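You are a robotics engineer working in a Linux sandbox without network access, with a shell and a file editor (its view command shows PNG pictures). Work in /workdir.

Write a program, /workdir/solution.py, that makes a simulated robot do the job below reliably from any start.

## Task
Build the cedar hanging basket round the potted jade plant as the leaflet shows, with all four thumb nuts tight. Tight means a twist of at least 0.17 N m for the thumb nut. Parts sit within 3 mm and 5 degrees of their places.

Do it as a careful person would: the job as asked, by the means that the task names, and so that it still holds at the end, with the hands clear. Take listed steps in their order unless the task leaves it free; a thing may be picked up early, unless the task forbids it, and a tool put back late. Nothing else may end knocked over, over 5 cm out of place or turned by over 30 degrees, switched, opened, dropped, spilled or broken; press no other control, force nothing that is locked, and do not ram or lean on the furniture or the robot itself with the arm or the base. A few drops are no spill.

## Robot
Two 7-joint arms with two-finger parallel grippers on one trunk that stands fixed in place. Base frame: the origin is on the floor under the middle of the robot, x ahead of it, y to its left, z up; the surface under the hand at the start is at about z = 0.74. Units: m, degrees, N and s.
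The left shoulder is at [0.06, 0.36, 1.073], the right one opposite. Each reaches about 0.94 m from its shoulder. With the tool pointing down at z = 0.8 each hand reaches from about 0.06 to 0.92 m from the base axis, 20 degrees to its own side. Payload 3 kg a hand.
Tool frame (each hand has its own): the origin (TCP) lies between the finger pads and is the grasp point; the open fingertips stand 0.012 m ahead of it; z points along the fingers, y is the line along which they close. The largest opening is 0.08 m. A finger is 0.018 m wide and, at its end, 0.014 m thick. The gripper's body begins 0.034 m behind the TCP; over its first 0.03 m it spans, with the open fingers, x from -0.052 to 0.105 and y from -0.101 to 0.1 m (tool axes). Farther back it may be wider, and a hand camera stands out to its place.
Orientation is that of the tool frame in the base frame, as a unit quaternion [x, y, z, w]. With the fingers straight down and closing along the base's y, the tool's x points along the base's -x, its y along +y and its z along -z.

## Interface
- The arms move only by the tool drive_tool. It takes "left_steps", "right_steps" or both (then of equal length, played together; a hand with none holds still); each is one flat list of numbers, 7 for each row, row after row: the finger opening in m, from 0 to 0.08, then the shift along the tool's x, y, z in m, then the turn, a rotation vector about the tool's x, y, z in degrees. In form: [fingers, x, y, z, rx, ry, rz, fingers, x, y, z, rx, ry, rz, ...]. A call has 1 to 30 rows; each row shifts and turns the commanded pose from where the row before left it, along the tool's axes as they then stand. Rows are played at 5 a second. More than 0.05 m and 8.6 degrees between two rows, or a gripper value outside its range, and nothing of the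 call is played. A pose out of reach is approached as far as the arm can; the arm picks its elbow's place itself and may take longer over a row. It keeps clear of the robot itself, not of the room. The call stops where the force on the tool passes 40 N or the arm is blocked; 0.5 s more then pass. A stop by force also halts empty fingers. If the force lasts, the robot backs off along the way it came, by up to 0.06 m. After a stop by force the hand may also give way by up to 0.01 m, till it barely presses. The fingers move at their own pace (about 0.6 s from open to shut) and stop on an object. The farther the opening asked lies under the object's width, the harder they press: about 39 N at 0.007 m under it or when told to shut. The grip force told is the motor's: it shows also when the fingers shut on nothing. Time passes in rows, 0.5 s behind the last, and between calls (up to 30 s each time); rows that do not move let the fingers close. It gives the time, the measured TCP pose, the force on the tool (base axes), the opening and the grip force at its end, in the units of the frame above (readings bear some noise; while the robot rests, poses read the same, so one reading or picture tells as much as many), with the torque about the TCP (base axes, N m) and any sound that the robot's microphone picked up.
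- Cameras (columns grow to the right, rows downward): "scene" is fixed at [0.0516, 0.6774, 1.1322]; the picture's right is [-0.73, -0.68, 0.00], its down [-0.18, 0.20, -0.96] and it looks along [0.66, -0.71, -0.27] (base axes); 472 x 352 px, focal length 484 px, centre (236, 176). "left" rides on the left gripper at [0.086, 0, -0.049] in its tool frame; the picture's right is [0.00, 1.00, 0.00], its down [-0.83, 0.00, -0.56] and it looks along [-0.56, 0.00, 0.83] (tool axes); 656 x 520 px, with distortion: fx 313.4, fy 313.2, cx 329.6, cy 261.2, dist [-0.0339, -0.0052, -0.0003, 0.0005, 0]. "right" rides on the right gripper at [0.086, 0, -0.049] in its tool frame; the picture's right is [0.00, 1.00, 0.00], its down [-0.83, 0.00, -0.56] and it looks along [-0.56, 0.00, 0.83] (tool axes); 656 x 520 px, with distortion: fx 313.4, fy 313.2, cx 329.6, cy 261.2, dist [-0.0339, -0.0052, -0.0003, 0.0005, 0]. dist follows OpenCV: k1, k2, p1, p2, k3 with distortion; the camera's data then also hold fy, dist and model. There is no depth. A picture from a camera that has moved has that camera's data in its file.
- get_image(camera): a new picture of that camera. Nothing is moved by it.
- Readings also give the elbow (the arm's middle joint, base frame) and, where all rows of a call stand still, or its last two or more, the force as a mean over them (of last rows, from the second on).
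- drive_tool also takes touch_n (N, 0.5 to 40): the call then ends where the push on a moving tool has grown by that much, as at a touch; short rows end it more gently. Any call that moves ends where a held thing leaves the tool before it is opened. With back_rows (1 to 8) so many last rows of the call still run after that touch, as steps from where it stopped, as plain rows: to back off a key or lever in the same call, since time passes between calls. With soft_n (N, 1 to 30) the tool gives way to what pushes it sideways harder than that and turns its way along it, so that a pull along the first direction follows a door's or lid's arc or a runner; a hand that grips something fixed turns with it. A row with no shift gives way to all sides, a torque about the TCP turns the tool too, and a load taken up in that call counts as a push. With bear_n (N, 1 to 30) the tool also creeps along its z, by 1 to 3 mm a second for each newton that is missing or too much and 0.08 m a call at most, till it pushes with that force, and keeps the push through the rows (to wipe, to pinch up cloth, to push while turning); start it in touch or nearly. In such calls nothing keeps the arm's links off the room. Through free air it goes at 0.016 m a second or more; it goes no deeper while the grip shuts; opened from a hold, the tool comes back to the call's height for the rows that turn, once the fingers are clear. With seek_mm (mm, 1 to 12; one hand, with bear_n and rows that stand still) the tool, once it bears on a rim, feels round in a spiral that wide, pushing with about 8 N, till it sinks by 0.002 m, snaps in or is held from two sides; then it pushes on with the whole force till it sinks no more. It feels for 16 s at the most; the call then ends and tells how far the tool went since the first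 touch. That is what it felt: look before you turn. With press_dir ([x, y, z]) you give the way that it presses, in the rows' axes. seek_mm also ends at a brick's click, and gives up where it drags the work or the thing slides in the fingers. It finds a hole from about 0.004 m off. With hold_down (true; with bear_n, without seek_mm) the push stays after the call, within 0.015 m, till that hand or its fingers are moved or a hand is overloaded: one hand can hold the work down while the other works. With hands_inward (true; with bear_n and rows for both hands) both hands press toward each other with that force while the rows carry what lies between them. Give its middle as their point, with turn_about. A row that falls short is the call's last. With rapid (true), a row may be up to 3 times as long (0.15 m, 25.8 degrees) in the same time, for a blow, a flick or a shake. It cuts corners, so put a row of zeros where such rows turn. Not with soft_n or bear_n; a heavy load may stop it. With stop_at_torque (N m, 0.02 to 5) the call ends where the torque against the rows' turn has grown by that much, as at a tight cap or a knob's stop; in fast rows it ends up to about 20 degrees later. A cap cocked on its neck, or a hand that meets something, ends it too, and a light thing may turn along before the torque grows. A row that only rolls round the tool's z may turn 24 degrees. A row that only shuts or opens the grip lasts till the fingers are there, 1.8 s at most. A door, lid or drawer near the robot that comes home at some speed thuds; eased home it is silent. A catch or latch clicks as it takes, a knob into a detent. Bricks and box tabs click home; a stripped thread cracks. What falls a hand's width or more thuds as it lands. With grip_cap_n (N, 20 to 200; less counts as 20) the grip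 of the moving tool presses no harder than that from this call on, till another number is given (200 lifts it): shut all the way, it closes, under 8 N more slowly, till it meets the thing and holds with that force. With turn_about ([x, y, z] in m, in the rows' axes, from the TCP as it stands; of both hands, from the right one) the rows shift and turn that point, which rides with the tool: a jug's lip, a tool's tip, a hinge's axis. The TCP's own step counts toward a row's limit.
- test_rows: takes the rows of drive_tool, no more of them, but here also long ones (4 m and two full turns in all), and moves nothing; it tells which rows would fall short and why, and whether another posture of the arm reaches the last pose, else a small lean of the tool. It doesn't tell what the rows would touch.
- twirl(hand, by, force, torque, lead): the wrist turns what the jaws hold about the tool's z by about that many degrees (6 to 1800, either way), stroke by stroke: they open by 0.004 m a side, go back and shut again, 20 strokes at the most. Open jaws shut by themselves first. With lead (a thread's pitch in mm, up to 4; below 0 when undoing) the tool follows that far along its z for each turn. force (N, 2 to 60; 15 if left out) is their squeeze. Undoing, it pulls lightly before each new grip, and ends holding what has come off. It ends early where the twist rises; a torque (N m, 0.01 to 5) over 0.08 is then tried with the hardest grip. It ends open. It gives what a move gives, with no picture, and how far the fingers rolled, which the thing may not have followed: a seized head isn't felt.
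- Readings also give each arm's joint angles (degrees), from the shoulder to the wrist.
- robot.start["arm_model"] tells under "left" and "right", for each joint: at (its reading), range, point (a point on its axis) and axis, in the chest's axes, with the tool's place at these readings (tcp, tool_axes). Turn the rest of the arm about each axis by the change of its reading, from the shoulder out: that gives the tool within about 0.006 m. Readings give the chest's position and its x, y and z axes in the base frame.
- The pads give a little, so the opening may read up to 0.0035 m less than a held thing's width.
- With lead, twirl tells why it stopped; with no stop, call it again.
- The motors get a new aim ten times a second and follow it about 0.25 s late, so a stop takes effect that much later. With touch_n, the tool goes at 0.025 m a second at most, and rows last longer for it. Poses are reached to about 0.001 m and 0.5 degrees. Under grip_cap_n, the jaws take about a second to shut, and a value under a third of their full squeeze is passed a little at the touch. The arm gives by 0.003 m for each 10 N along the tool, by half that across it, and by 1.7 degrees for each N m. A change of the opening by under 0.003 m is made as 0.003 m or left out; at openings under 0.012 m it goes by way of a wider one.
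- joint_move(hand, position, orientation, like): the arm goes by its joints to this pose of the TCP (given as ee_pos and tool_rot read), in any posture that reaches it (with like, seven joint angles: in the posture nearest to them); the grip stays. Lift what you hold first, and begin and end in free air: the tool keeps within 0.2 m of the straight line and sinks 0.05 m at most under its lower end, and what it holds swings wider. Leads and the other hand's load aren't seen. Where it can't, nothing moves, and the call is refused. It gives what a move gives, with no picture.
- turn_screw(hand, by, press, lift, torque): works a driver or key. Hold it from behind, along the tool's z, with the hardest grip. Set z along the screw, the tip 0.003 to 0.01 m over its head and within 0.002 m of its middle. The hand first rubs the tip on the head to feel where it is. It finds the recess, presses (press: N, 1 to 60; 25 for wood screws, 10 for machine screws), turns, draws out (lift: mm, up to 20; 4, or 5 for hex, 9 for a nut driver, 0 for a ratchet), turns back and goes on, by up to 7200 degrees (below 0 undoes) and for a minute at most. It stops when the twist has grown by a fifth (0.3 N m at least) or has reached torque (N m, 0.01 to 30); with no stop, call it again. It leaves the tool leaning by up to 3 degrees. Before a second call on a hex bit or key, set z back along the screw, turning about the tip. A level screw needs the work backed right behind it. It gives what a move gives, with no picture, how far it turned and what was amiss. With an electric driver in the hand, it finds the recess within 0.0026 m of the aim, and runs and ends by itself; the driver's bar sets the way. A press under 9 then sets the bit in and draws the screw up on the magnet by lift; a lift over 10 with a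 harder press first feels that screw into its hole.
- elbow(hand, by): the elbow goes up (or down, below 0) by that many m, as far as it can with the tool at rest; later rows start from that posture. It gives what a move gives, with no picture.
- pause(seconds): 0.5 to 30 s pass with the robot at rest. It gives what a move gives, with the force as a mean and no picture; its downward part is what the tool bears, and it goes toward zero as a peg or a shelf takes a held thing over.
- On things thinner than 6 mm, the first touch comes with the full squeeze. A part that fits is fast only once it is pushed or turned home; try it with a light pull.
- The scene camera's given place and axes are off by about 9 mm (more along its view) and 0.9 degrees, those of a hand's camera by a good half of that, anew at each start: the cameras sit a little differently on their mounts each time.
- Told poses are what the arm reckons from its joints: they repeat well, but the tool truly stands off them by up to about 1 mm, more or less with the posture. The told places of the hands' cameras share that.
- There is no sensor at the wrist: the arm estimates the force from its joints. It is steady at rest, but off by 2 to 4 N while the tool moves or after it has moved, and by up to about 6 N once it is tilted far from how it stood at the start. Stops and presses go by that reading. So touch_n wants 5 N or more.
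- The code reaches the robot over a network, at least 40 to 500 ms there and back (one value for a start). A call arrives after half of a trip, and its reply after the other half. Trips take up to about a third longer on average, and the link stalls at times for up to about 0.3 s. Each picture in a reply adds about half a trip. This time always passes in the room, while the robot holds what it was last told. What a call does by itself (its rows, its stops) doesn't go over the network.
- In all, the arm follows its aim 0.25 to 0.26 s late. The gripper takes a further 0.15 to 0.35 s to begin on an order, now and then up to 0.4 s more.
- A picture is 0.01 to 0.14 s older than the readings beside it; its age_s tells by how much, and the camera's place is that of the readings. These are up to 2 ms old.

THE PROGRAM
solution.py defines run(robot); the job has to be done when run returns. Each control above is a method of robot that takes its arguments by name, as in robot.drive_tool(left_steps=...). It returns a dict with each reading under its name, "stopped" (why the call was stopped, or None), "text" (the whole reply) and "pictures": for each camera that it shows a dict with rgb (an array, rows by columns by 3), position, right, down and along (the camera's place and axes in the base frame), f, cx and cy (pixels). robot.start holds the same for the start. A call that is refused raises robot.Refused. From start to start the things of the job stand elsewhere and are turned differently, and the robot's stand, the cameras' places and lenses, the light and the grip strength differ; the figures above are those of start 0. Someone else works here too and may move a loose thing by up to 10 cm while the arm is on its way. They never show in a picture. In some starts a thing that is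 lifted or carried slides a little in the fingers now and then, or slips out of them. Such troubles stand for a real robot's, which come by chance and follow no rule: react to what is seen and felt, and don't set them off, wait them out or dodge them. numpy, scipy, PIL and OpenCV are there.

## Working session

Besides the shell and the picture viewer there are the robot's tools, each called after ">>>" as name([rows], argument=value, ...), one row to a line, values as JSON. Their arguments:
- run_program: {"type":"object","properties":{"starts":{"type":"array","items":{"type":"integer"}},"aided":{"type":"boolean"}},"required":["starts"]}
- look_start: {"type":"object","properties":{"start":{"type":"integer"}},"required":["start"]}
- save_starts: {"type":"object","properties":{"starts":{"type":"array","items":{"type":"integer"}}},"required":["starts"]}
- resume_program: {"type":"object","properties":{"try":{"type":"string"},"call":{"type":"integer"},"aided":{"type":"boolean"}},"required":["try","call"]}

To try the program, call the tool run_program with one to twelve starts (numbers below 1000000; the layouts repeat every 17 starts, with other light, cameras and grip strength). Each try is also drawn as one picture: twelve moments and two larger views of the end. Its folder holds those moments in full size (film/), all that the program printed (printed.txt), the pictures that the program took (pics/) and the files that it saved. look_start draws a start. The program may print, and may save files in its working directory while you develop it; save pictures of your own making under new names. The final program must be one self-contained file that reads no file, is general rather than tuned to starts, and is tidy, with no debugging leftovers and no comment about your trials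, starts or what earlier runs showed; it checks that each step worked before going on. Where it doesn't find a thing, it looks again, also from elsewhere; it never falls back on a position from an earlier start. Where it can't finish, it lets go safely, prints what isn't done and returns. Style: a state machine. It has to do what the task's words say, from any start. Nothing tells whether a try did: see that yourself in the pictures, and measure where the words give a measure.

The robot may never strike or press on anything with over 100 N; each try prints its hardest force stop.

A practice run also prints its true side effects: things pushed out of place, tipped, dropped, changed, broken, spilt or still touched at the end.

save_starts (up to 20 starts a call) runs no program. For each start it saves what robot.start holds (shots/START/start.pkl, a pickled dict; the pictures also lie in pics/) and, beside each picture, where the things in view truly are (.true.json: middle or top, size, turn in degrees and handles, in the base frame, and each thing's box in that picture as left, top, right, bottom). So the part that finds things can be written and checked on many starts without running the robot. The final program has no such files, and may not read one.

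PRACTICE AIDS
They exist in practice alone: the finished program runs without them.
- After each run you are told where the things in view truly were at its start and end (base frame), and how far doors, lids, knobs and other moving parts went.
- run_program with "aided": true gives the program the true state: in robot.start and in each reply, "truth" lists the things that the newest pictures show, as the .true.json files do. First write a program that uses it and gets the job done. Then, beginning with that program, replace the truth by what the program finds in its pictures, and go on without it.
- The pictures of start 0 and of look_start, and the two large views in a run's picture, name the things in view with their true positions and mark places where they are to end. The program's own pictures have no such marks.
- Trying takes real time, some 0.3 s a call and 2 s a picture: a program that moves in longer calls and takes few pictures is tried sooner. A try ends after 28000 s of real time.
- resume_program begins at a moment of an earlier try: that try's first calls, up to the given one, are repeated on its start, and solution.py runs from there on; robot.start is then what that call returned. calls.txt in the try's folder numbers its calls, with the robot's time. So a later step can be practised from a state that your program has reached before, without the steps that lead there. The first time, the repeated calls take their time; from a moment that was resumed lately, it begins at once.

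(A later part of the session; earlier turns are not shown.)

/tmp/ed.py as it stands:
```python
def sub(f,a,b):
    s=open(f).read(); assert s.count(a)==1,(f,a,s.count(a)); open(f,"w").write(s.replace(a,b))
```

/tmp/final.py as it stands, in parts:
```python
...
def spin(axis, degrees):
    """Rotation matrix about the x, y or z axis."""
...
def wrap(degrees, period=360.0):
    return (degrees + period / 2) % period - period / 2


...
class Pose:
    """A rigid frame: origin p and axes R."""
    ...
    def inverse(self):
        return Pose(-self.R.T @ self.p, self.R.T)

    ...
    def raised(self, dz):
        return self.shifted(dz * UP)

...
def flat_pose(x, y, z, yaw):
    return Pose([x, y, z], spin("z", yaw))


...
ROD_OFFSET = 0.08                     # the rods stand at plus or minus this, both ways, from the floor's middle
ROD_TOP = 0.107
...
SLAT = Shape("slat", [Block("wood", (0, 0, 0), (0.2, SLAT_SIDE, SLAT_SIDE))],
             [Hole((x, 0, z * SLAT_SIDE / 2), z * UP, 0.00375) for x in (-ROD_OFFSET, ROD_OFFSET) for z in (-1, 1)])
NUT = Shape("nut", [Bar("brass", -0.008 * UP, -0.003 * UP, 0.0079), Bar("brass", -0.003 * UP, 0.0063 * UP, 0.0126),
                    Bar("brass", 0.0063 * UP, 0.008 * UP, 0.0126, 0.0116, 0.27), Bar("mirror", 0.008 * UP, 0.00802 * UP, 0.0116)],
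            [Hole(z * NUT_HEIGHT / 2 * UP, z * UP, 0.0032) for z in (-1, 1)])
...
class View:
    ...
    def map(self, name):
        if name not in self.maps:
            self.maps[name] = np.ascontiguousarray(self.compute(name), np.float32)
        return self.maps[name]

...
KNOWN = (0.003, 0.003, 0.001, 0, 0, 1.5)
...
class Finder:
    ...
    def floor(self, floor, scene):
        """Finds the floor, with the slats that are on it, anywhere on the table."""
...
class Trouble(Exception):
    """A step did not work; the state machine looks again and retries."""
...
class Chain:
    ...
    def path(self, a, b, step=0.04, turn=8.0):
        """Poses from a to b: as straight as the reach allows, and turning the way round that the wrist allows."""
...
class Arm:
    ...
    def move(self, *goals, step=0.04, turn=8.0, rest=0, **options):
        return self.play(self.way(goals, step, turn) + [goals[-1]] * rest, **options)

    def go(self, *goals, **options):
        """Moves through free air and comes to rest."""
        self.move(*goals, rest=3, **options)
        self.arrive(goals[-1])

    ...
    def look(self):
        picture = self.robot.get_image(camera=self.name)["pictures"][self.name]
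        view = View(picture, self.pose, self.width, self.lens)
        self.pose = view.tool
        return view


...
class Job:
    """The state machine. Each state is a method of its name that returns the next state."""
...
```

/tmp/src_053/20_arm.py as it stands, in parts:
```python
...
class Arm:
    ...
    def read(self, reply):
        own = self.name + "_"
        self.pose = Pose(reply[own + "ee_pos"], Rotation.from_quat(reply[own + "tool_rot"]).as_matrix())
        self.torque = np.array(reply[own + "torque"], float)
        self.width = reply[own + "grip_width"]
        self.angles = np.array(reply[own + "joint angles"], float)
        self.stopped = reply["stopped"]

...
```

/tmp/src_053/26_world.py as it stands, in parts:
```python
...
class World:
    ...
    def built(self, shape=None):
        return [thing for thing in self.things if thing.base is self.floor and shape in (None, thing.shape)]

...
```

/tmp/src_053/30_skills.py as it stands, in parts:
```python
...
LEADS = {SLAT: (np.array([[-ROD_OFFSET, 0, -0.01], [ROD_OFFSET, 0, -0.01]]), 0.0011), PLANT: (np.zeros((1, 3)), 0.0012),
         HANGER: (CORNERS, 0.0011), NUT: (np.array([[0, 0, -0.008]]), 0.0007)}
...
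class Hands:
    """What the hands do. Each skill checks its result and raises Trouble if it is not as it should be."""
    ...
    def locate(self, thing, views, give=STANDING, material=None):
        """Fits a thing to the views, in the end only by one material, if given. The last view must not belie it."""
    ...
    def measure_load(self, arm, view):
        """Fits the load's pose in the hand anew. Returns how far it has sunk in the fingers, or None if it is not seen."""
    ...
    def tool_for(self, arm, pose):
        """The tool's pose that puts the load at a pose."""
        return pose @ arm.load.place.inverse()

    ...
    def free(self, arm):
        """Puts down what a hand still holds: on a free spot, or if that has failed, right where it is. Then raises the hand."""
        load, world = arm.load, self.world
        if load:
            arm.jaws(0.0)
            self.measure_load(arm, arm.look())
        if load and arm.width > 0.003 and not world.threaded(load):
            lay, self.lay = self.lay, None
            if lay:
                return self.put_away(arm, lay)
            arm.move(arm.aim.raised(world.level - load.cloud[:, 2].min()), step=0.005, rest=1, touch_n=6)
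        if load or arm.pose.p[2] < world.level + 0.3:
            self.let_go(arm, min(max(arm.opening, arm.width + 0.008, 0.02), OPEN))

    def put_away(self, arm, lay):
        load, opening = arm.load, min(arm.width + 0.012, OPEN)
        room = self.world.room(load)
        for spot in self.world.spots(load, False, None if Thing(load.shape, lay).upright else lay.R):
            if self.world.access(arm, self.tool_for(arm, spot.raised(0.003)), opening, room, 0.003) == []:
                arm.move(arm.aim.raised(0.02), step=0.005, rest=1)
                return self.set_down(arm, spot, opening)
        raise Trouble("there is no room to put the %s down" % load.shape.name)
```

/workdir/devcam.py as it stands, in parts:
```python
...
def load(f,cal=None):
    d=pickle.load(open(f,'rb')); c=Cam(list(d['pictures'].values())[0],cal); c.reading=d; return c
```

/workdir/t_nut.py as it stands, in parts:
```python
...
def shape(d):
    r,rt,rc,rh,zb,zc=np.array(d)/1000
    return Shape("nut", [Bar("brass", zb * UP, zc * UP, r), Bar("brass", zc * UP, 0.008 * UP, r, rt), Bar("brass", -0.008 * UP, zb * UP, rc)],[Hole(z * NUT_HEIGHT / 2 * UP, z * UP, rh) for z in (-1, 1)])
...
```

```bash
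cd /workdir; cmp solution.py /tmp/final.py && echo same; cat runs/053_start8007/printed.txt | cut -c1-200; ls runs/053_start8007 runs/053_start8007/film | head -40; ls runs/053_start8007/pics | wc -l
```

```text
same
Trouble (stack the slats): the left hand was stopped: stopped in row 4 (left hand): the held thing left the tool; the commanded pose is now the measured one
Trouble (stack the slats): the slat sticks above its seat
Trouble (free the hands): the left hand was stopped: stopped in row 5 (left hand): the force on the tool passed its limit at 40 N (the readings are from after the stop); the commanded pose is now the 
Trouble (find the parts): not found: floor, slat, plant, hanger, nut
Trouble (find the parts): not found: floor, slat, plant, hanger, nut
Trouble (find the parts): not found: floor, slat, plant, hanger, nut
Trouble (find the parts): not found: floor, slat, plant, hanger, nut
Trouble (find the parts): not found: floor, slat, plant, hanger, nut
Not done: 4 x slat not built in
Not done: 1 x plant not built in
Not done: 1 x hanger not built in
Not done: 4 x nut not built in
Not done: 4 x nut not tight
runs/053_start8007:
calls.txt
film
film.png
pics
printed.txt
solution.py

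runs/053_start8007/film:
00_0s.png
01_43s.png
02_101s.png
03_130s.png
04_185s.png
05_264s.png
06_369s.png
07_513s.png
08_703s.png
09_822s.png
10_965s.png
11_1093s.png
390
```

View /workdir/runs/053_start8007/film.png

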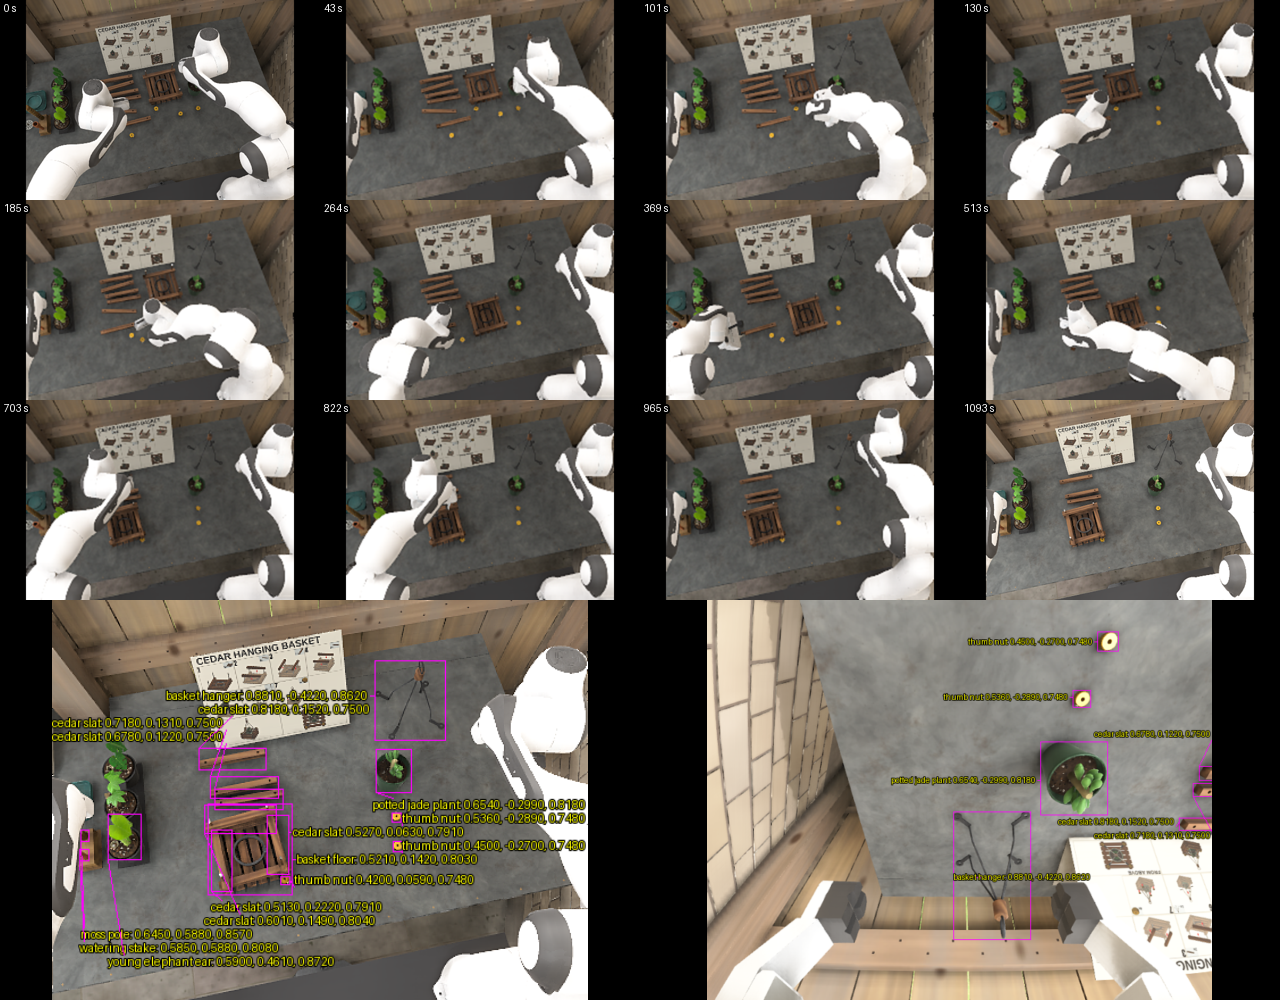

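```bash
cd /workdir; d=runs/053_start8007; grep -n -i -E "stop|40 N" $d/calls.txt | cut -c1-220 | tail -20; echo; awk 'NR>=225 && NR<=300' $d/calls.txt | cut -c1-170; grep -n "def threaded" -A10 src/26_world.py; grep -n "def move" -A28 src/20_arm.py; grep -n "def play" -A32 src/20_arm.py
```

```text
225 435.1 s get_image
226 436.7 s drive_tool
227 439.0 s drive_tool
228 439.2 s get_image
229 445.1 s drive_tool
230 445.4 s get_image
231 447.0 s drive_tool
232 449.3 s drive_tool
233 451.4 s drive_tool
234 453.2 s drive_tool
235 453.4 s get_image
236 458.6 s drive_tool
237 460.1 s joint_move
238 462.8 s drive_tool
239 465.6 s drive_tool
240 467.0 s joint_move
241 469.8 s drive_tool
242 470.0 s get_image
243 474.5 s drive_tool
244 474.7 s get_image
245 476.5 s drive_tool
246 478.8 s drive_tool
247 479.1 s get_image
248 482.6 s drive_tool
249 484.0 s joint_move
250 486.1 s drive_tool
251 487.5 s joint_move
252 489.7 s drive_tool
253 489.9 s get_image
254 491.5 s drive_tool
255 493.3 s drive_tool
256 495.4 s drive_tool
257 497.1 s drive_tool
258 497.3 s get_image
259 500.8 s drive_tool
260 503.9 s drive_tool
261 505.4 s joint_move
262 508.1 s drive_tool
263 508.3 s get_image
264 512.6 s drive_tool
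265 512.9 s get_image
266 514.5 s drive_tool
267 516.8 s drive_tool
268 517.1 s get_image
269 524.1 s drive_tool
270 525.6 s joint_move
271 527.3 s drive_tool
272 527.5 s get_image
273 530.4 s drive_tool
274 530.7 s get_image
275 533.8 s drive_tool
276 534.0 s get_image
277 537.9 s drive_tool
278 539.6 s drive_tool
279 541.8 s drive_tool
280 543.5 s drive_tool
281 543.7 s get_image
282 547.8 s drive_tool
283 549.2 s joint_move
284 550.8 s drive_tool
285 554.7 s drive_tool
286 556.2 s joint_move
287 557.8 s drive_tool
288 558.0 s get_image
289 562.5 s drive_tool
290 562.7 s get_image
291 564.3 s drive_tool
292 566.6 s drive_tool
293 566.9 s get_image
294 570.3 s drive_tool
295 570.5 s get_image
296 573.0 s drive_tool
297 573.2 s get_image
298 576.4 s drive_tool
299 576.6 s get_image
300 578.4 s drive_tool
63:    def threaded(self, part):
64-        """Whether a part is a nut that has taken hold of a rod."""
65-        place = self.floor.pose.inverse()(part.pose.p)
66-        return part.shape is NUT and np.linalg.norm(np.abs(place[:2]) - ROD_OFFSET) < 0.005 and place[2] < ROD_TOP + 0.005
67-
68-    def seat_of(self, part):
69-        return min(SEATS[part.shape], key=lambda seat: seat.gap(part.place)[0])
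70-
71-    def stays(self, part, views):
72-        """Whether a part that was built in is still in its seat, as far as the views show it."""
73-        seen = Thing(part.shape, part.pose)
174:    def move(self, *goals, step=0.04, turn=8.0, rest=0, **options):
175-        return self.play(self.way(goals, step, turn) + [goals[-1]] * rest, **options)
176-
177-    def go(self, *goals, **options):
178-        """Moves through free air and comes to rest."""
179-        self.move(*goals, rest=3, **options)
180-        self.arrive(goals[-1])
181-
182-    def arrive(self, goal):
183-        if self.stopped:
184-            raise Trouble("the %s hand was stopped: %s" % (self.name, self.stopped))
185-        self.aim = self.pose
186-        if self.pose.gap(goal)[0] > 0.012:
187-            raise Trouble("the %s hand fell short" % self.name)
188-
189-    def unwind(self):
190-        """The upper arm winds up as the hand moves about, which swings the elbow out.
191-        This turns it back, unless the forearm winds up instead."""
192-        for _ in range(4):
193-            like = self.chain.unwound(self.angles)
194-            if abs(self.angles[2]) < 10 or abs(like[4]) > max(60, abs(self.angles[4])):
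195-                break
196-            try:
197-                self.read(self.robot.joint_move(hand=self.name, position=self.pose.p.tolist(), like=like.tolist(),
198-                                                orientation=Rotation.from_matrix(self.pose.R).as_quat().tolist()))
199-            except self.robot.Refused:
200-                break
201-            self.aim = self.pose
202-
150:    def play(self, script, **options):
151-        """Plays a row for each pose or new opening of the fingers. Returns False if the robot stopped on the way."""
152-        for first in range(0, len(script), 30):
153-            rows, last = [], self.aim
154-            for entry in script[first:first + 30]:
155-                pose, self.opening = (entry, self.opening) if isinstance(entry, Pose) else (last, entry)
156-                step = last.inverse() @ pose
157-                shift, turn = np.round(step.p, 4), np.round(np.degrees(rotvec(step.R)), 2)
158-                rows += [self.opening, *shift, *turn]
159-                last = last @ Pose(shift, rotation(np.radians(turn)))
160-            self.read(self.robot.drive_tool(**{self.name + "_steps": [float(v) for v in rows]}, **options))
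161-            self.aim = self.pose if self.stopped else last
162-            if self.stopped:
163-                return False
164-        return True
165-
166-    def way(self, goals, step=0.04, turn=8.0):
167-        """Poses straight from goal to goal, with a still one at each corner."""
168-        poses = []
169-        for last, goal in zip((self.aim,) + goals, goals):
170-            if last.gap(goal)[0] > 1e-4 or last.gap(goal)[1] > 0.02:
171-                poses += poses[-1:] + self.chain.path(last, goal, step, turn)
172-        return poses
173-
174-    def move(self, *goals, step=0.04, turn=8.0, rest=0, **options):
175-        return self.play(self.way(goals, step, turn) + [goals[-1]] * rest, **options)
176-
177-    def go(self, *goals, **options):
178-        """Moves through free air and comes to rest."""
179-        self.move(*goals, rest=3, **options)
180-        self.arrive(goals[-1])
181-
182-    def arrive(self, goal):
```

```bash
cd /workdir; d=runs/053_start8007; ls $d/pics | head -6; python3 - <<'E'
import json,glob,numpy as np,re
d='runs/053_start8007'
calls=[l.split() for l in open(d+'/calls.txt') if l[0].isdigit()]
imgs=[c for c in calls if c[3]=='get_image']
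fs=sorted(glob.glob(d+'/pics/*.json'))
fs=[f for f in fs if 'true' not in f]
print(len(imgs),len(fs), fs[:5])
print(open(fs[10]).read()[:600])
for f in fs:
    n=int(re.search(r'/(\d+)_',f).group(1))
    j=json.load(open(f))
    if 85<=n<=125: print(f[-16:], np.round(j.get('position'),4), np.round(j.get('along'),2), j.get('clock'))
for i,c in enumerate(imgs):
    if 80<=i<=125: print(i+1,c[0],c[1], end=' | ')
E
sed -n 203,260p src/20_arm.py
```

```text
000_left.json
000_left.png
000_right.json
000_right.png
000_scene.json
000_scene.png
192 195 ['runs/053_start8007/pics/000_left.json', 'runs/053_start8007/pics/000_right.json', 'runs/053_start8007/pics/000_scene.json', 'runs/053_start8007/pics/005_left.json', 'runs/053_start8007/pics/007_left.json']
{"position": [0.7987, 0.1206, 1.1609], "right": [0.0017, -1.0, -0.0002], "down": [-0.986, -0.0018, 0.1664], "along": [-0.1664, -0.0001, -0.986], "f": 313.4, "cx": 329.6, "cy": 261.2, "fy": 313.2, "dist": [-0.0339, -0.0052, -0.0003, 0.0005, 0], "model": "radial", "age_s": 0.094}
81 242 470.0 | 82 244 474.7 | 83 247 479.1 | 84 253 489.9 | 85 258 497.3 | 86 263 508.3 | 87 265 512.9 | 88 268 517.1 | 89 272 527.5 | 90 274 530.7 | 91 276 534.0 | 92 281 543.7 | 93 288 558.0 | 94 290 562.7 | 95 293 566.9 | 96 295 570.5 | 97 297 573.2 | 98 299 576.6 | 99 302 580.6 | 100 306 585.9 | 101 310 590.6 | 102 315 599.3 | 103 320 608.0 | 104 322 610.9 | 105 324 614.4 | 106 326 617.8 | 107 328 621.7 | 108 330 625.4 | 109 332 628.9 | 110 335 633.1 | 111 340 645.1 | 112 342 648.0 | 113 344 651.5 | 114 346 656.4 | 115 348 659.6 | 116 350 663.1 | 117 352 667.2 | 118 355 672.3 | 119 357 675.8 | 120 360 680.8 | 121 368 700.3 | 122 370 703.2 | 123 372 706.8 | 124 378 715.0 | 125 384 723.8 | 126 390 732.6 |     def cruise(self, *goals):
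        """Goes a long way, with stops to unwind wherever they are needed."""
        way = self.way(goals)
        while way:
            self.unwind()
            angles, count = self.angles, 0
            while count < len(way) and abs(angles[2] - self.angles[2]) < 15:
                angles, count = self.chain.follow(angles, way[count]), count + 1
            self.play(way[:count] + [way[count - 1]] * 3)
            self.arrive(way[count - 1])
            way = way[count:]

    def jaws(self, opening):
        self.play([opening] * 2)

    def look(self):
        picture = self.robot.get_image(camera=self.name)["pictures"][self.name]
        view = View(picture, self.pose, self.width, self.lens)
        self.pose = view.tool
        return view
```

```bash
cd /workdir; python3 - <<'E'
import json,glob,numpy as np,re,cv2
d='runs/053_start8007'
fs=sorted(glob.glob(d+'/pics/*.json'))
ims=[]
for f in fs:
    n=int(re.search(r'/(\d+)_',f).group(1))
    j=json.load(open(f))
    if 286<=n<=380:
        print(f[-16:], np.round(j.get('position'),4), np.round(j.get('along'),2))
        if 293<=n<=372:
            im=cv2.imread(f[:-4]+'png'); im=cv2.resize(im,(328,260)); cv2.putText(im,str(n),(5,20),0,0.7,(0,255,255),2); ims.append(im)
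while len(ims)%6: ims.append(ims[0]*0)
cv2.imwrite('/tmp/m8007.png',np.vstack([np.hstack(ims[i:i+6]) for i in range(0,len(ims),6)]))
E
```

```text
Traceback (most recent call last):
  File "<stdin>", line 13, in <module>
    return _nx.concatenate(arrs, 0, dtype=dtype, casting=casting)
           ~~~~~~~~~~~~~~~^^^^^^^^^^^^^^^^^^^^^^^^^^^^^^^^^^^^^^^
ValueError: need at least one array to concatenate
```

View /tmp/m8007.png

```text
The path /tmp/m8007.png does not exist. Please provide a valid path.
```

```bash
cd /workdir; python3 - <<'E'
import json,glob,numpy as np,re,cv2,os
d='runs/053_start8007'
fs=sorted(glob.glob(d+'/pics/*.json'))
ims=[]
for f in fs:
    n=int(os.path.basename(f).split('_')[0])
    j=json.load(open(f))
    if 286<=n<=380:
        print(f[-16:], np.round(j.get('position'),4), np.round(j.get('along'),2), np.round(j.get('right'),2))
        if 293<=n<=372:
            im=cv2.imread(f[:-4]+'png'); im=cv2.resize(im,(328,260)); cv2.putText(im,str(n),(5,20),0,0.7,(0,255,255),2); ims.append(im)
while len(ims)%6: ims.append(ims[0]*0)
cv2.imwrite('/tmp/m8007.png',np.vstack([np.hstack(ims[i:i+6]) for i in range(0,len(ims),6)]))
E
awk '$1>=328 && $1<=368' runs/053_start8007/calls.txt | tr '\n' ';'
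```

```text
s/292_right.json [0.6362 0.0902 0.8009] [-0.66  0.38 -0.65] [-0.5  -0.87 -0.  ]
s/297_right.json [0.6363 0.09   0.8396] [-0.66  0.38 -0.65] [-0.5  -0.87 -0.  ]
s/302_right.json [0.4172 0.2172 0.886 ] [ 0.28 -0.16 -0.95] [0.5  0.86 0.  ]
s/305_right.json [0.4162 0.2176 0.8256] [ 0.29 -0.16 -0.94] [0.5  0.86 0.  ]
s/308_right.json [0.4165 0.2177 0.8455] [ 0.29 -0.16 -0.94] [0.5  0.86 0.  ]
s/312_right.json [ 0.4699 -0.2653  0.9477] [ 0.32  0.03 -0.95] [-0.09  1.    0.  ]
s/314_right.json [ 0.4625 -0.185   0.9362] [ 0.32  0.03 -0.95] [-0.09  1.    0.  ]
s/316_right.json [ 0.4618 -0.185   0.922 ] [ 0.32  0.03 -0.95] [-0.09  1.    0.  ]
s/322_right.json [ 0.4616 -0.1855  0.9159] [ 0.33  0.03 -0.94] [-0.09  1.    0.  ]
cs/329_left.json [0.76   0.2243 0.8871] [ 0.04 -0.33 -0.94] [ 0.99  0.12 -0.  ]
cs/331_left.json [0.7598 0.2243 0.8258] [ 0.04 -0.33 -0.94] [0.99 0.11 0.  ]
cs/334_left.json [0.7599 0.2243 0.8466] [ 0.04 -0.33 -0.94] [0.99 0.11 0.  ]
cs/337_left.json [ 0.659  -0.0121  0.9481] [ 0.03 -0.33 -0.94] [ 1.    0.09 -0.  ]
cs/339_left.json [ 0.6041 -0.0175  0.9368] [ 0.03 -0.33 -0.94] [ 1.    0.09 -0.  ]
cs/341_left.json [ 0.6041 -0.0172  0.9233] [ 0.03 -0.33 -0.94] [ 1.    0.09 -0.  ]
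cs/344_left.json [ 0.6043 -0.0173  0.9172] [ 0.02 -0.33 -0.94] [ 1.    0.09 -0.01]
cs/348_left.json [ 0.6034 -0.0265  0.9208] [ 0.01 -0.23 -0.97] [ 0.99  0.1  -0.01]
cs/352_left.json [ 0.6043 -0.0188  0.9065] [ 0.02 -0.3  -0.95] [ 1.    0.08 -0.01]
cs/357_left.json [0.5974 0.2277 0.8712] [-0.   -0.37 -0.93] [ 1.    0.08 -0.03]
cs/363_left.json [0.446  0.1908 1.1308] [ 0.16  0.   -0.99] [0. 1. 0.]
cs/365_left.json [0.5687 0.1829 1.1241] [ 0.41 -0.   -0.91] [-0.    1.   -0.01]
cs/367_left.json [0.5552 0.0626 1.0798] [ 0.33  0.46 -0.83] [-0.82  0.58 -0.  ]
cs/369_left.json [0.5146 0.1327 1.072 ] [ 0.63  0.   -0.78] [-0.  1.  0.]
cs/371_left.json [0.5751 0.2133 1.0795] [ 0.19 -0.53 -0.82] [ 0.94  0.34 -0.01]
cs/373_left.json [0.674  0.1904 1.0944] [-0.27 -0.31 -0.91] [ 0.76 -0.65 -0.  ]
cs/375_left.json [0.7904 0.1264 1.0802] [-0.56  0.04 -0.83] [-0.08 -1.    0.01]
cs/379_left.json [0.822  0.1532 1.1612] [-0.16 -0.   -0.99] [-0. -1.  0.]
328 621.7 s get_image;329 625.2 s drive_tool;330 625.4 s get_image;331 628.7 s drive_tool;332 628.9 s get_image;333 630.3 s joint_move;334 632.9 s drive_tool;335 633.1 s get_image;336 637.1 s drive_tool;337 638.6 s joint_move;338 642.3 s drive_tool;339 644.9 s drive_tool;340 645.1 s get_image;341 647.8 s drive_tool;342 648.0 s get_image;343 651.2 s drive_tool;344 651.5 s get_image;345 656.1 s drive_tool;346 656.4 s get_image;347 659.4 s drive_tool;348 659.6 s get_image;349 662.9 s drive_tool;350 663.1 s get_image;351 666.8 s drive_tool;352 667.2 s get_image;353 668.8 s joint_move;354 672.1 s drive_tool;355 672.3 s get_image;356 675.6 s drive_tool;357 675.8 s get_image;358 677.2 s joint_move;359 680.5 s drive_tool;360 680.8 s get_image;361 688.3 s drive_tool;362 689.9 s joint_move;363 692.8 s drive_tool;364 694.0 s joint_move;365 696.8 s drive_tool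;366 698.2 s joint_move;367 700.1 s drive_tool;368 700.3 s get_image;
```

View /tmp/m8007.png

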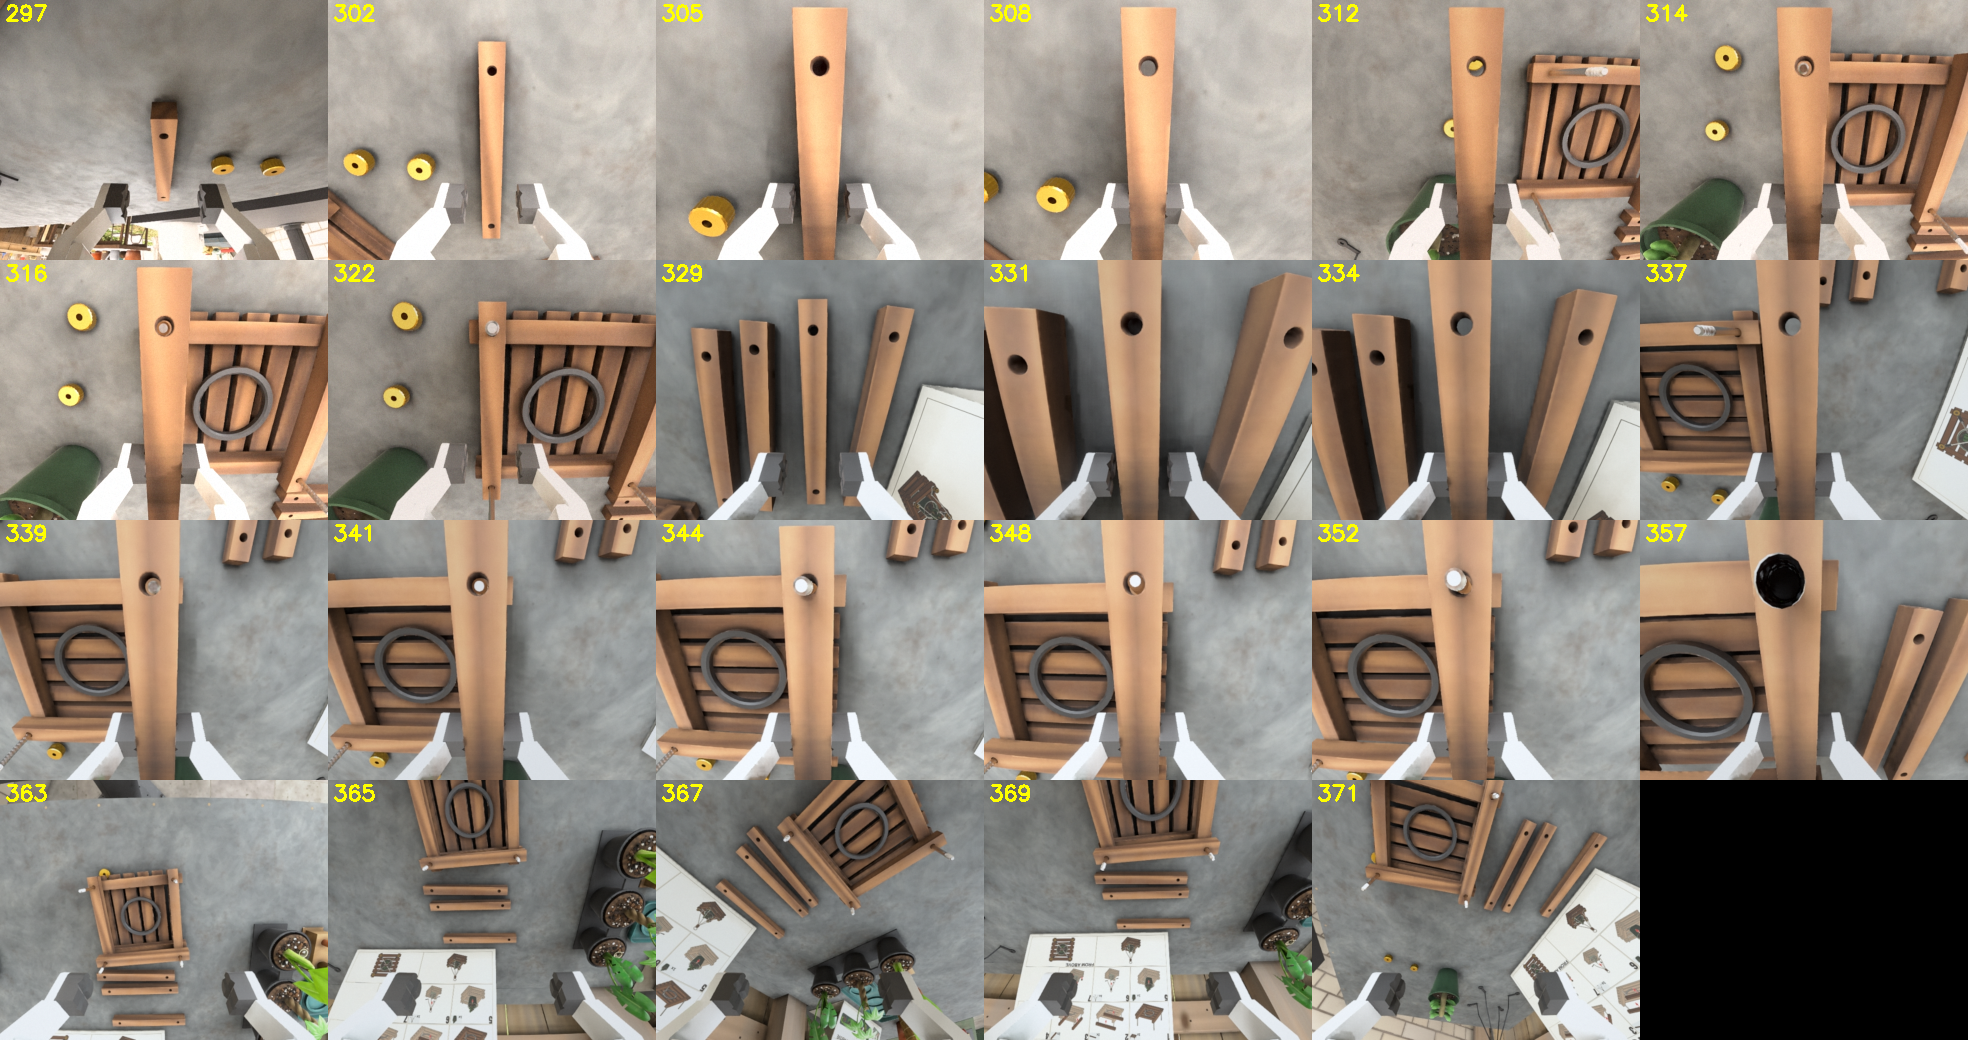

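```bash
cd /workdir; python3 - <<'E'
import sys; sys.path.insert(0,'/tmp')
from ed import sub
sub('src/26_world.py','''    def threaded(self, part):
        """Whether a part is a nut that has taken hold of a rod."""
        place = self.floor.pose.inverse()(part.pose.p)
        return part.shape is NUT and np.linalg.norm(np.abs(place[:2]) - ROD_OFFSET) < 0.005 and place[2] < ROD_TOP + 0.005
''','''    def on_rod(self, point):
        place = self.floor.pose.inverse()(point)
        return np.linalg.norm(np.abs(place[:2]) - ROD_OFFSET) < 0.005 and place[2] < ROD_TOP + 0.005

    def threaded(self, part):
        """Whether a part is a nut that has taken hold of a rod."""
        return part.shape is NUT and self.on_rod(part.pose.p)
''')
sub('src/30_skills.py','''            if lay:
                return self.put_away(arm, lay)
''','''            if lay:
                self.draw_off(arm)
                return self.put_away(arm, lay)
''')
sub('src/30_skills.py','''    def put_away(self, arm, lay):
''','''    def draw_off(self, arm):
        """Lifts the load off the rods, if it is on them: bit by bit and level, since askew it takes the basket along."""
        load, world, leads = arm.load, self.world, LEADS[arm.load.shape][0]
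        for _ in range(20):
            if not any(map(world.on_rod, load.pose(leads))):
                return
            height = load.pose(leads)[:, 2].max() - leads[0, 2] + 0.005
            arm.go(self.tool_for(arm, flat_pose(*load.pose.p[:2], height, load.pose.yaw)), step=0.002, turn=1.5)
            view = arm.look()
            self.measure_load(arm, view)
            self.locate(world.floor, [view], KNOWN)
            if world.floor.pose.p[2] > world.level + 0.005:
                break
        raise Trouble("the %s is jammed on the rods" % load.shape.name)

    def put_away(self, arm, lay):
''')
E
cat > src/x_jam.py <<'E'


_lower0, _slats0, _jam = Hands.lower, Job.slats, dict(n=0)


def _lower1(self, arm, goal, wiggle):
    natural = abs(wrap(self.world.floor.pose.yaw, 180)) < 30
    if natural or _jam["n"]:
        return _lower0(self, arm, goal, wiggle)
    _jam["n"] = 1
    part = arm.load
    arm.move(arm.aim.raised(-0.012), step=0.002, rest=2, touch_n=9)
    pose = part.pose
    arm.move(self.tool_for(arm, Pose(pose.p, pose.R @ spin("y", 8))), turn=1.5, rest=2, touch_n=12)
    raise Trouble("FORCED jam")


def _slats1(self):
    if len(self.world.built(SLAT)) >= (1 if _jam["n"] else 3):
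        raise RuntimeError("test ends here")
    return _slats0(self)


Hands.lower, Job.slats = _lower1, _slats1
E
./mk.sh src/x_jam.py; grep -n -E "^(KNOWN|ROD_|THREAD_L|CORNERS|HOLE)" src/*.py; sed -n 1,200p src/x_log.py | grep -n -E "def run|finally|log.txt|except|for name" ; for d in runs/053_start80*; do stat -c '%y %n' $d/printed.txt | cut -c12-19,36-; done
```

```text
src/12_shapes.py:6:ROD_OFFSET = 0.08                     # the rods stand at plus or minus this, both ways, from the floor's middle
src/12_shapes.py:7:ROD_TOP = 0.107
src/12_shapes.py:13:CORNERS = ROD_OFFSET * np.array([[1.0, 1, 0], [-1, 1, 0], [-1, -1, 0], [1, -1, 0]])
src/16_fit.py:8:KNOWN = (0.003, 0.003, 0.001, 0, 0, 1.5)
src/24_grips.py:8:THREAD_LENGTH = 0.006                 # a nut drops onto its rod till it stands this far above its seat
4:_LOG = open("log.txt", "w")
69:        except (Trouble, self.robot.Refused) as e:
71:        finally:
101:def run(robot):
111:    finally: log("END cpu %.0f" % time.process_time())
02:09:36 runs/053_start8003/printed.txt
02:22:47 runs/053_start8004/printed.txt
02:35:05 runs/053_start8005/printed.txt
02:36:27 runs/053_start8006/printed.txt
02:23:57 runs/053_start8007/printed.txt
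02:40:07 runs/053_start8008/printed.txt
02:14:39 runs/053_start8009/printed.txt
02:19:05 runs/053_start8010/printed.txt
02:08:49 runs/053_start8011/printed.txt
02:15:49 runs/053_start8012/printed.txt
```

>>> run_program(starts=[8007,8009,8011], aided=true)

```text
start 8007: the program crashed; ended at 341 s after 180 calls; force stops 0; side effects: none; picture: runs/054_start8007/film.png
truly, at the start (base frame, m): basket floor middle [0.718, -0.114, 0.793], turned 3.0 degrees; cedar slat middle [0.529, 0.09, 0.75], turned -86.0 degrees; cedar slat middle [0.611, 0.162, 0.75], turned -102.0 degrees; cedar slat middle [0.678, 0.122, 0.75], turned -91.0 degrees; cedar slat middle [0.718, 0.131, 0.75], turned -89.0 degrees; cedar slat middle [0.767, 0.15, 0.75], turned -83.0 degrees; cedar slat middle [0.818, 0.152, 0.75], turned -89.0 degrees; potted jade plant middle [0.654, -0.299, 0.818], turned -93.0 degrees; basket hanger middle [0.881, -0.422, 0.862], turned -178.0 degrees; thumb nut middle [0.456, 0.113, 0.748], turned 46.0 degrees; thumb nut middle [0.582, -0.051, 0.748], turned -173.0 degrees; thumb nut middle [0.525, -0.182, 0.748], turned 112.0 degrees; thumb nut middle [0.536, -0.289, 0.748], turned 25.0 degrees; young elephant ear middle [0.59, 0.461, 0.872], turned 0.0 degrees; young money tree middle [0.705, 0.46, 0.856], turned 0.0 degrees
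truly, at the end (base frame, m): basket floor middle [0.53, -0.1, 0.793], turned 5.0 degrees; cedar slat middle [0.537, -0.181, 0.782], turned -175.0 degrees; cedar slat middle [0.523, -0.021, 0.782], turned -175.0 degrees; cedar slat middle [0.678, 0.122, 0.75], turned -91.0 degrees; cedar slat middle [0.718, 0.131, 0.75], turned -89.0 degrees; cedar slat middle [0.61, -0.094, 0.802], turned -85.0 degrees; cedar slat middle [0.818, 0.152, 0.75], turned -89.0 degrees; potted jade plant middle [0.654, -0.299, 0.818], turned -93.0 degrees; basket hanger middle [0.881, -0.422, 0.862], turned -178.0 degrees; thumb nut middle [0.42, 0.06, 0.748], turned -174.0 degrees; thumb nut middle [0.451, -0.27, 0.748], turned 113.0 degrees; thumb nut middle [0.536, -0.289, 0.748], turned 25.0 degrees; leaflet middle [0.96, -0.014, 0.873], turned -89.0 degrees
Traceback (most recent call last):
  File "solution.py", line 2742, in run
    try: EXPERIMENT(job, state) if EXPERIMENT else job.run(state)
                                                   ~~~~~~~^^^^^^^
  File "solution.py", line 2505, in run
    state = getattr(self, state.name.lower())()
  File "solution.py", line 2763, in _slats1
    raise RuntimeError("test ends here")
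RuntimeError: test ends here

start 8009: the program crashed; ended at 347 s after 203 calls; force stops 0; side effects: none; picture: runs/054_start8009/film.png
truly, at the start (base frame, m): basket floor middle [0.75, -0.13, 0.793], turned -90.0 degrees; cedar slat middle [0.402, 0.013, 0.75], turned 8.0 degrees; cedar slat middle [0.617, 0.137, 0.75], turned -86.0 degrees; cedar slat middle [0.682, 0.102, 0.75], turned -95.0 degrees; cedar slat middle [0.731, 0.135, 0.75], turned -88.0 degrees; cedar slat middle [0.784, 0.122, 0.75], turned -97.0 degrees; cedar slat middle [0.839, 0.143, 0.75], turned -92.0 degrees; potted jade plant middle [0.606, -0.461, 0.818], turned -125.0 degrees; basket hanger middle [0.894, -0.456, 0.862], turned 18.0 degrees; thumb nut middle [0.597, -0.062, 0.748], turned -79.0 degrees; thumb nut middle [0.74, -0.343, 0.748], turned -21.0 degrees; thumb nut middle [0.622, 0.002, 0.748], turned -3.0 degrees; thumb nut middle [0.77, -0.281, 0.748], turned 43.0 degrees; young elephant ear middle [0.59, 0.461, 0.872], turned 0.0 degrees; young money tree middle [0.705, 0.46, 0.856], turned 0.0 degrees; nursery pack middle [0.705, 0.47, 0.777], turned -90.0 degrees
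truly, at the end (base frame, m): basket floor middle [0.531, -0.141, 0.793], turned -85.0 degrees; cedar slat middle [0.451, -0.148, 0.782], turned 95.0 degrees; cedar slat middle [0.617, 0.137, 0.75], turned -86.0 degrees; cedar slat middle [0.682, 0.102, 0.75], turned -95.0 degrees; cedar slat middle [0.731, 0.135, 0.75], turned -88.0 degrees; cedar slat middle [0.784, 0.122, 0.75], turned -97.0 degrees; cedar slat middle [0.839, 0.143, 0.75], turned -92.0 degrees; potted jade plant middle [0.606, -0.461, 0.818], turned -125.0 degrees; basket hanger middle [0.894, -0.456, 0.862], turned 18.0 degrees; thumb nut middle [0.541, 0.09, 0.748], turned -78.0 degrees; thumb nut middle [0.74, -0.343, 0.748], turned -21.0 degrees; thumb nut middle [0.622, 0.002, 0.748], turned -3.0 degrees; thumb nut middle [0.77, -0.281, 0.748], turned 43.0 degrees
Trouble (stack the slats): FORCED jam
Traceback (most recent call last):
  File "solution.py", line 2742, in run
    try: EXPERIMENT(job, state) if EXPERIMENT else job.run(state)
                                                   ~~~~~~~^^^^^^^
  File "solution.py", line 2505, in run
    state = getattr(self, state.name.lower())()
  File "solution.py", line 2763, in _slats1
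    raise RuntimeError("test ends here")
RuntimeError: test ends here

start 8011: the program crashed; ended at 428 s after 247 calls; force stops 0; side effects: none; picture: runs/054_start8011/film.png
truly, at the start (base frame, m): basket floor middle [0.721, -0.159, 0.793], turned -89.0 degrees; cedar slat middle [0.391, 0.066, 0.75], turned -92.0 degrees; cedar slat middle [0.511, 0.12, 0.75], turned 110.0 degrees; cedar slat middle [0.609, 0.091, 0.75], turned 89.0 degrees; cedar slat middle [0.715, 0.173, 0.75], turned -85.0 degrees; cedar slat middle [0.78, 0.155, 0.75], turned -82.0 degrees; cedar slat middle [0.835, 0.127, 0.75], turned -89.0 degrees; potted jade plant middle [0.596, -0.378, 0.818], turned 115.0 degrees; basket hanger middle [0.891, -0.41, 0.862], turned 166.0 degrees; thumb nut middle [0.583, -0.279, 0.748], turned 96.0 degrees; thumb nut middle [0.583, -0.196, 0.748], turned -65.0 degrees; thumb nut middle [0.495, -0.067, 0.748], turned 133.0 degrees; thumb nut middle [0.551, -0.031, 0.748], turned -62.0 degrees; young elephant ear middle [0.59, 0.461, 0.872], turned 0.0 degrees; leaflet middle [0.98, -0.003, 0.873], turned -88.0 degrees; young money tree middle [0.705, 0.46, 0.856], turned 0.0 degrees
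truly, at the end (base frame, m): basket floor middle [0.57, -0.119, 0.793], turned -85.0 degrees; cedar slat middle [0.49, -0.126, 0.782], turned -85.0 degrees; cedar slat middle [0.511, 0.12, 0.75], turned 110.0 degrees; cedar slat middle [0.609, 0.091, 0.75], turned 89.0 degrees; cedar slat middle [0.715, 0.173, 0.75], turned -85.0 degrees; cedar slat middle [0.78, 0.155, 0.75], turned -82.0 degrees; cedar slat middle [0.835, 0.127, 0.75], turned -89.0 degrees; potted jade plant middle [0.596, -0.378, 0.818], turned 115.0 degrees; basket hanger middle [0.891, -0.41, 0.862], turned 166.0 degrees; thumb nut middle [0.583, -0.279, 0.748], turned 96.0 degrees; thumb nut middle [0.42, -0.3, 0.748], turned -64.0 degrees; thumb nut middle [0.481, 0.03, 0.748], turned 133.0 degrees; thumb nut middle [0.691, 0.03, 0.748], turned -63.0 degrees; young elephant ear middle [0.59, 0.461, 0.872], turned 0.0 degrees; young money tree middle [0.705, 0.46, 0.856], turned 0.0 degrees; cane block middle [0.615, 0.588, 0.759], turned -90.0 degrees
Trouble (stack the slats): FORCED jam
Traceback (most recent call last):
  File "solution.py", line 2742, in run
    try: EXPERIMENT(job, state) if EXPERIMENT else job.run(state)
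                                                   ~~~~~~~^^^^^^^
  File "solution.py", line 2505, in run
    state = getattr(self, state.name.lower())()
  File "solution.py", line 2763, in _slats1
    raise RuntimeError("test ends here")
RuntimeError: test ends here
```

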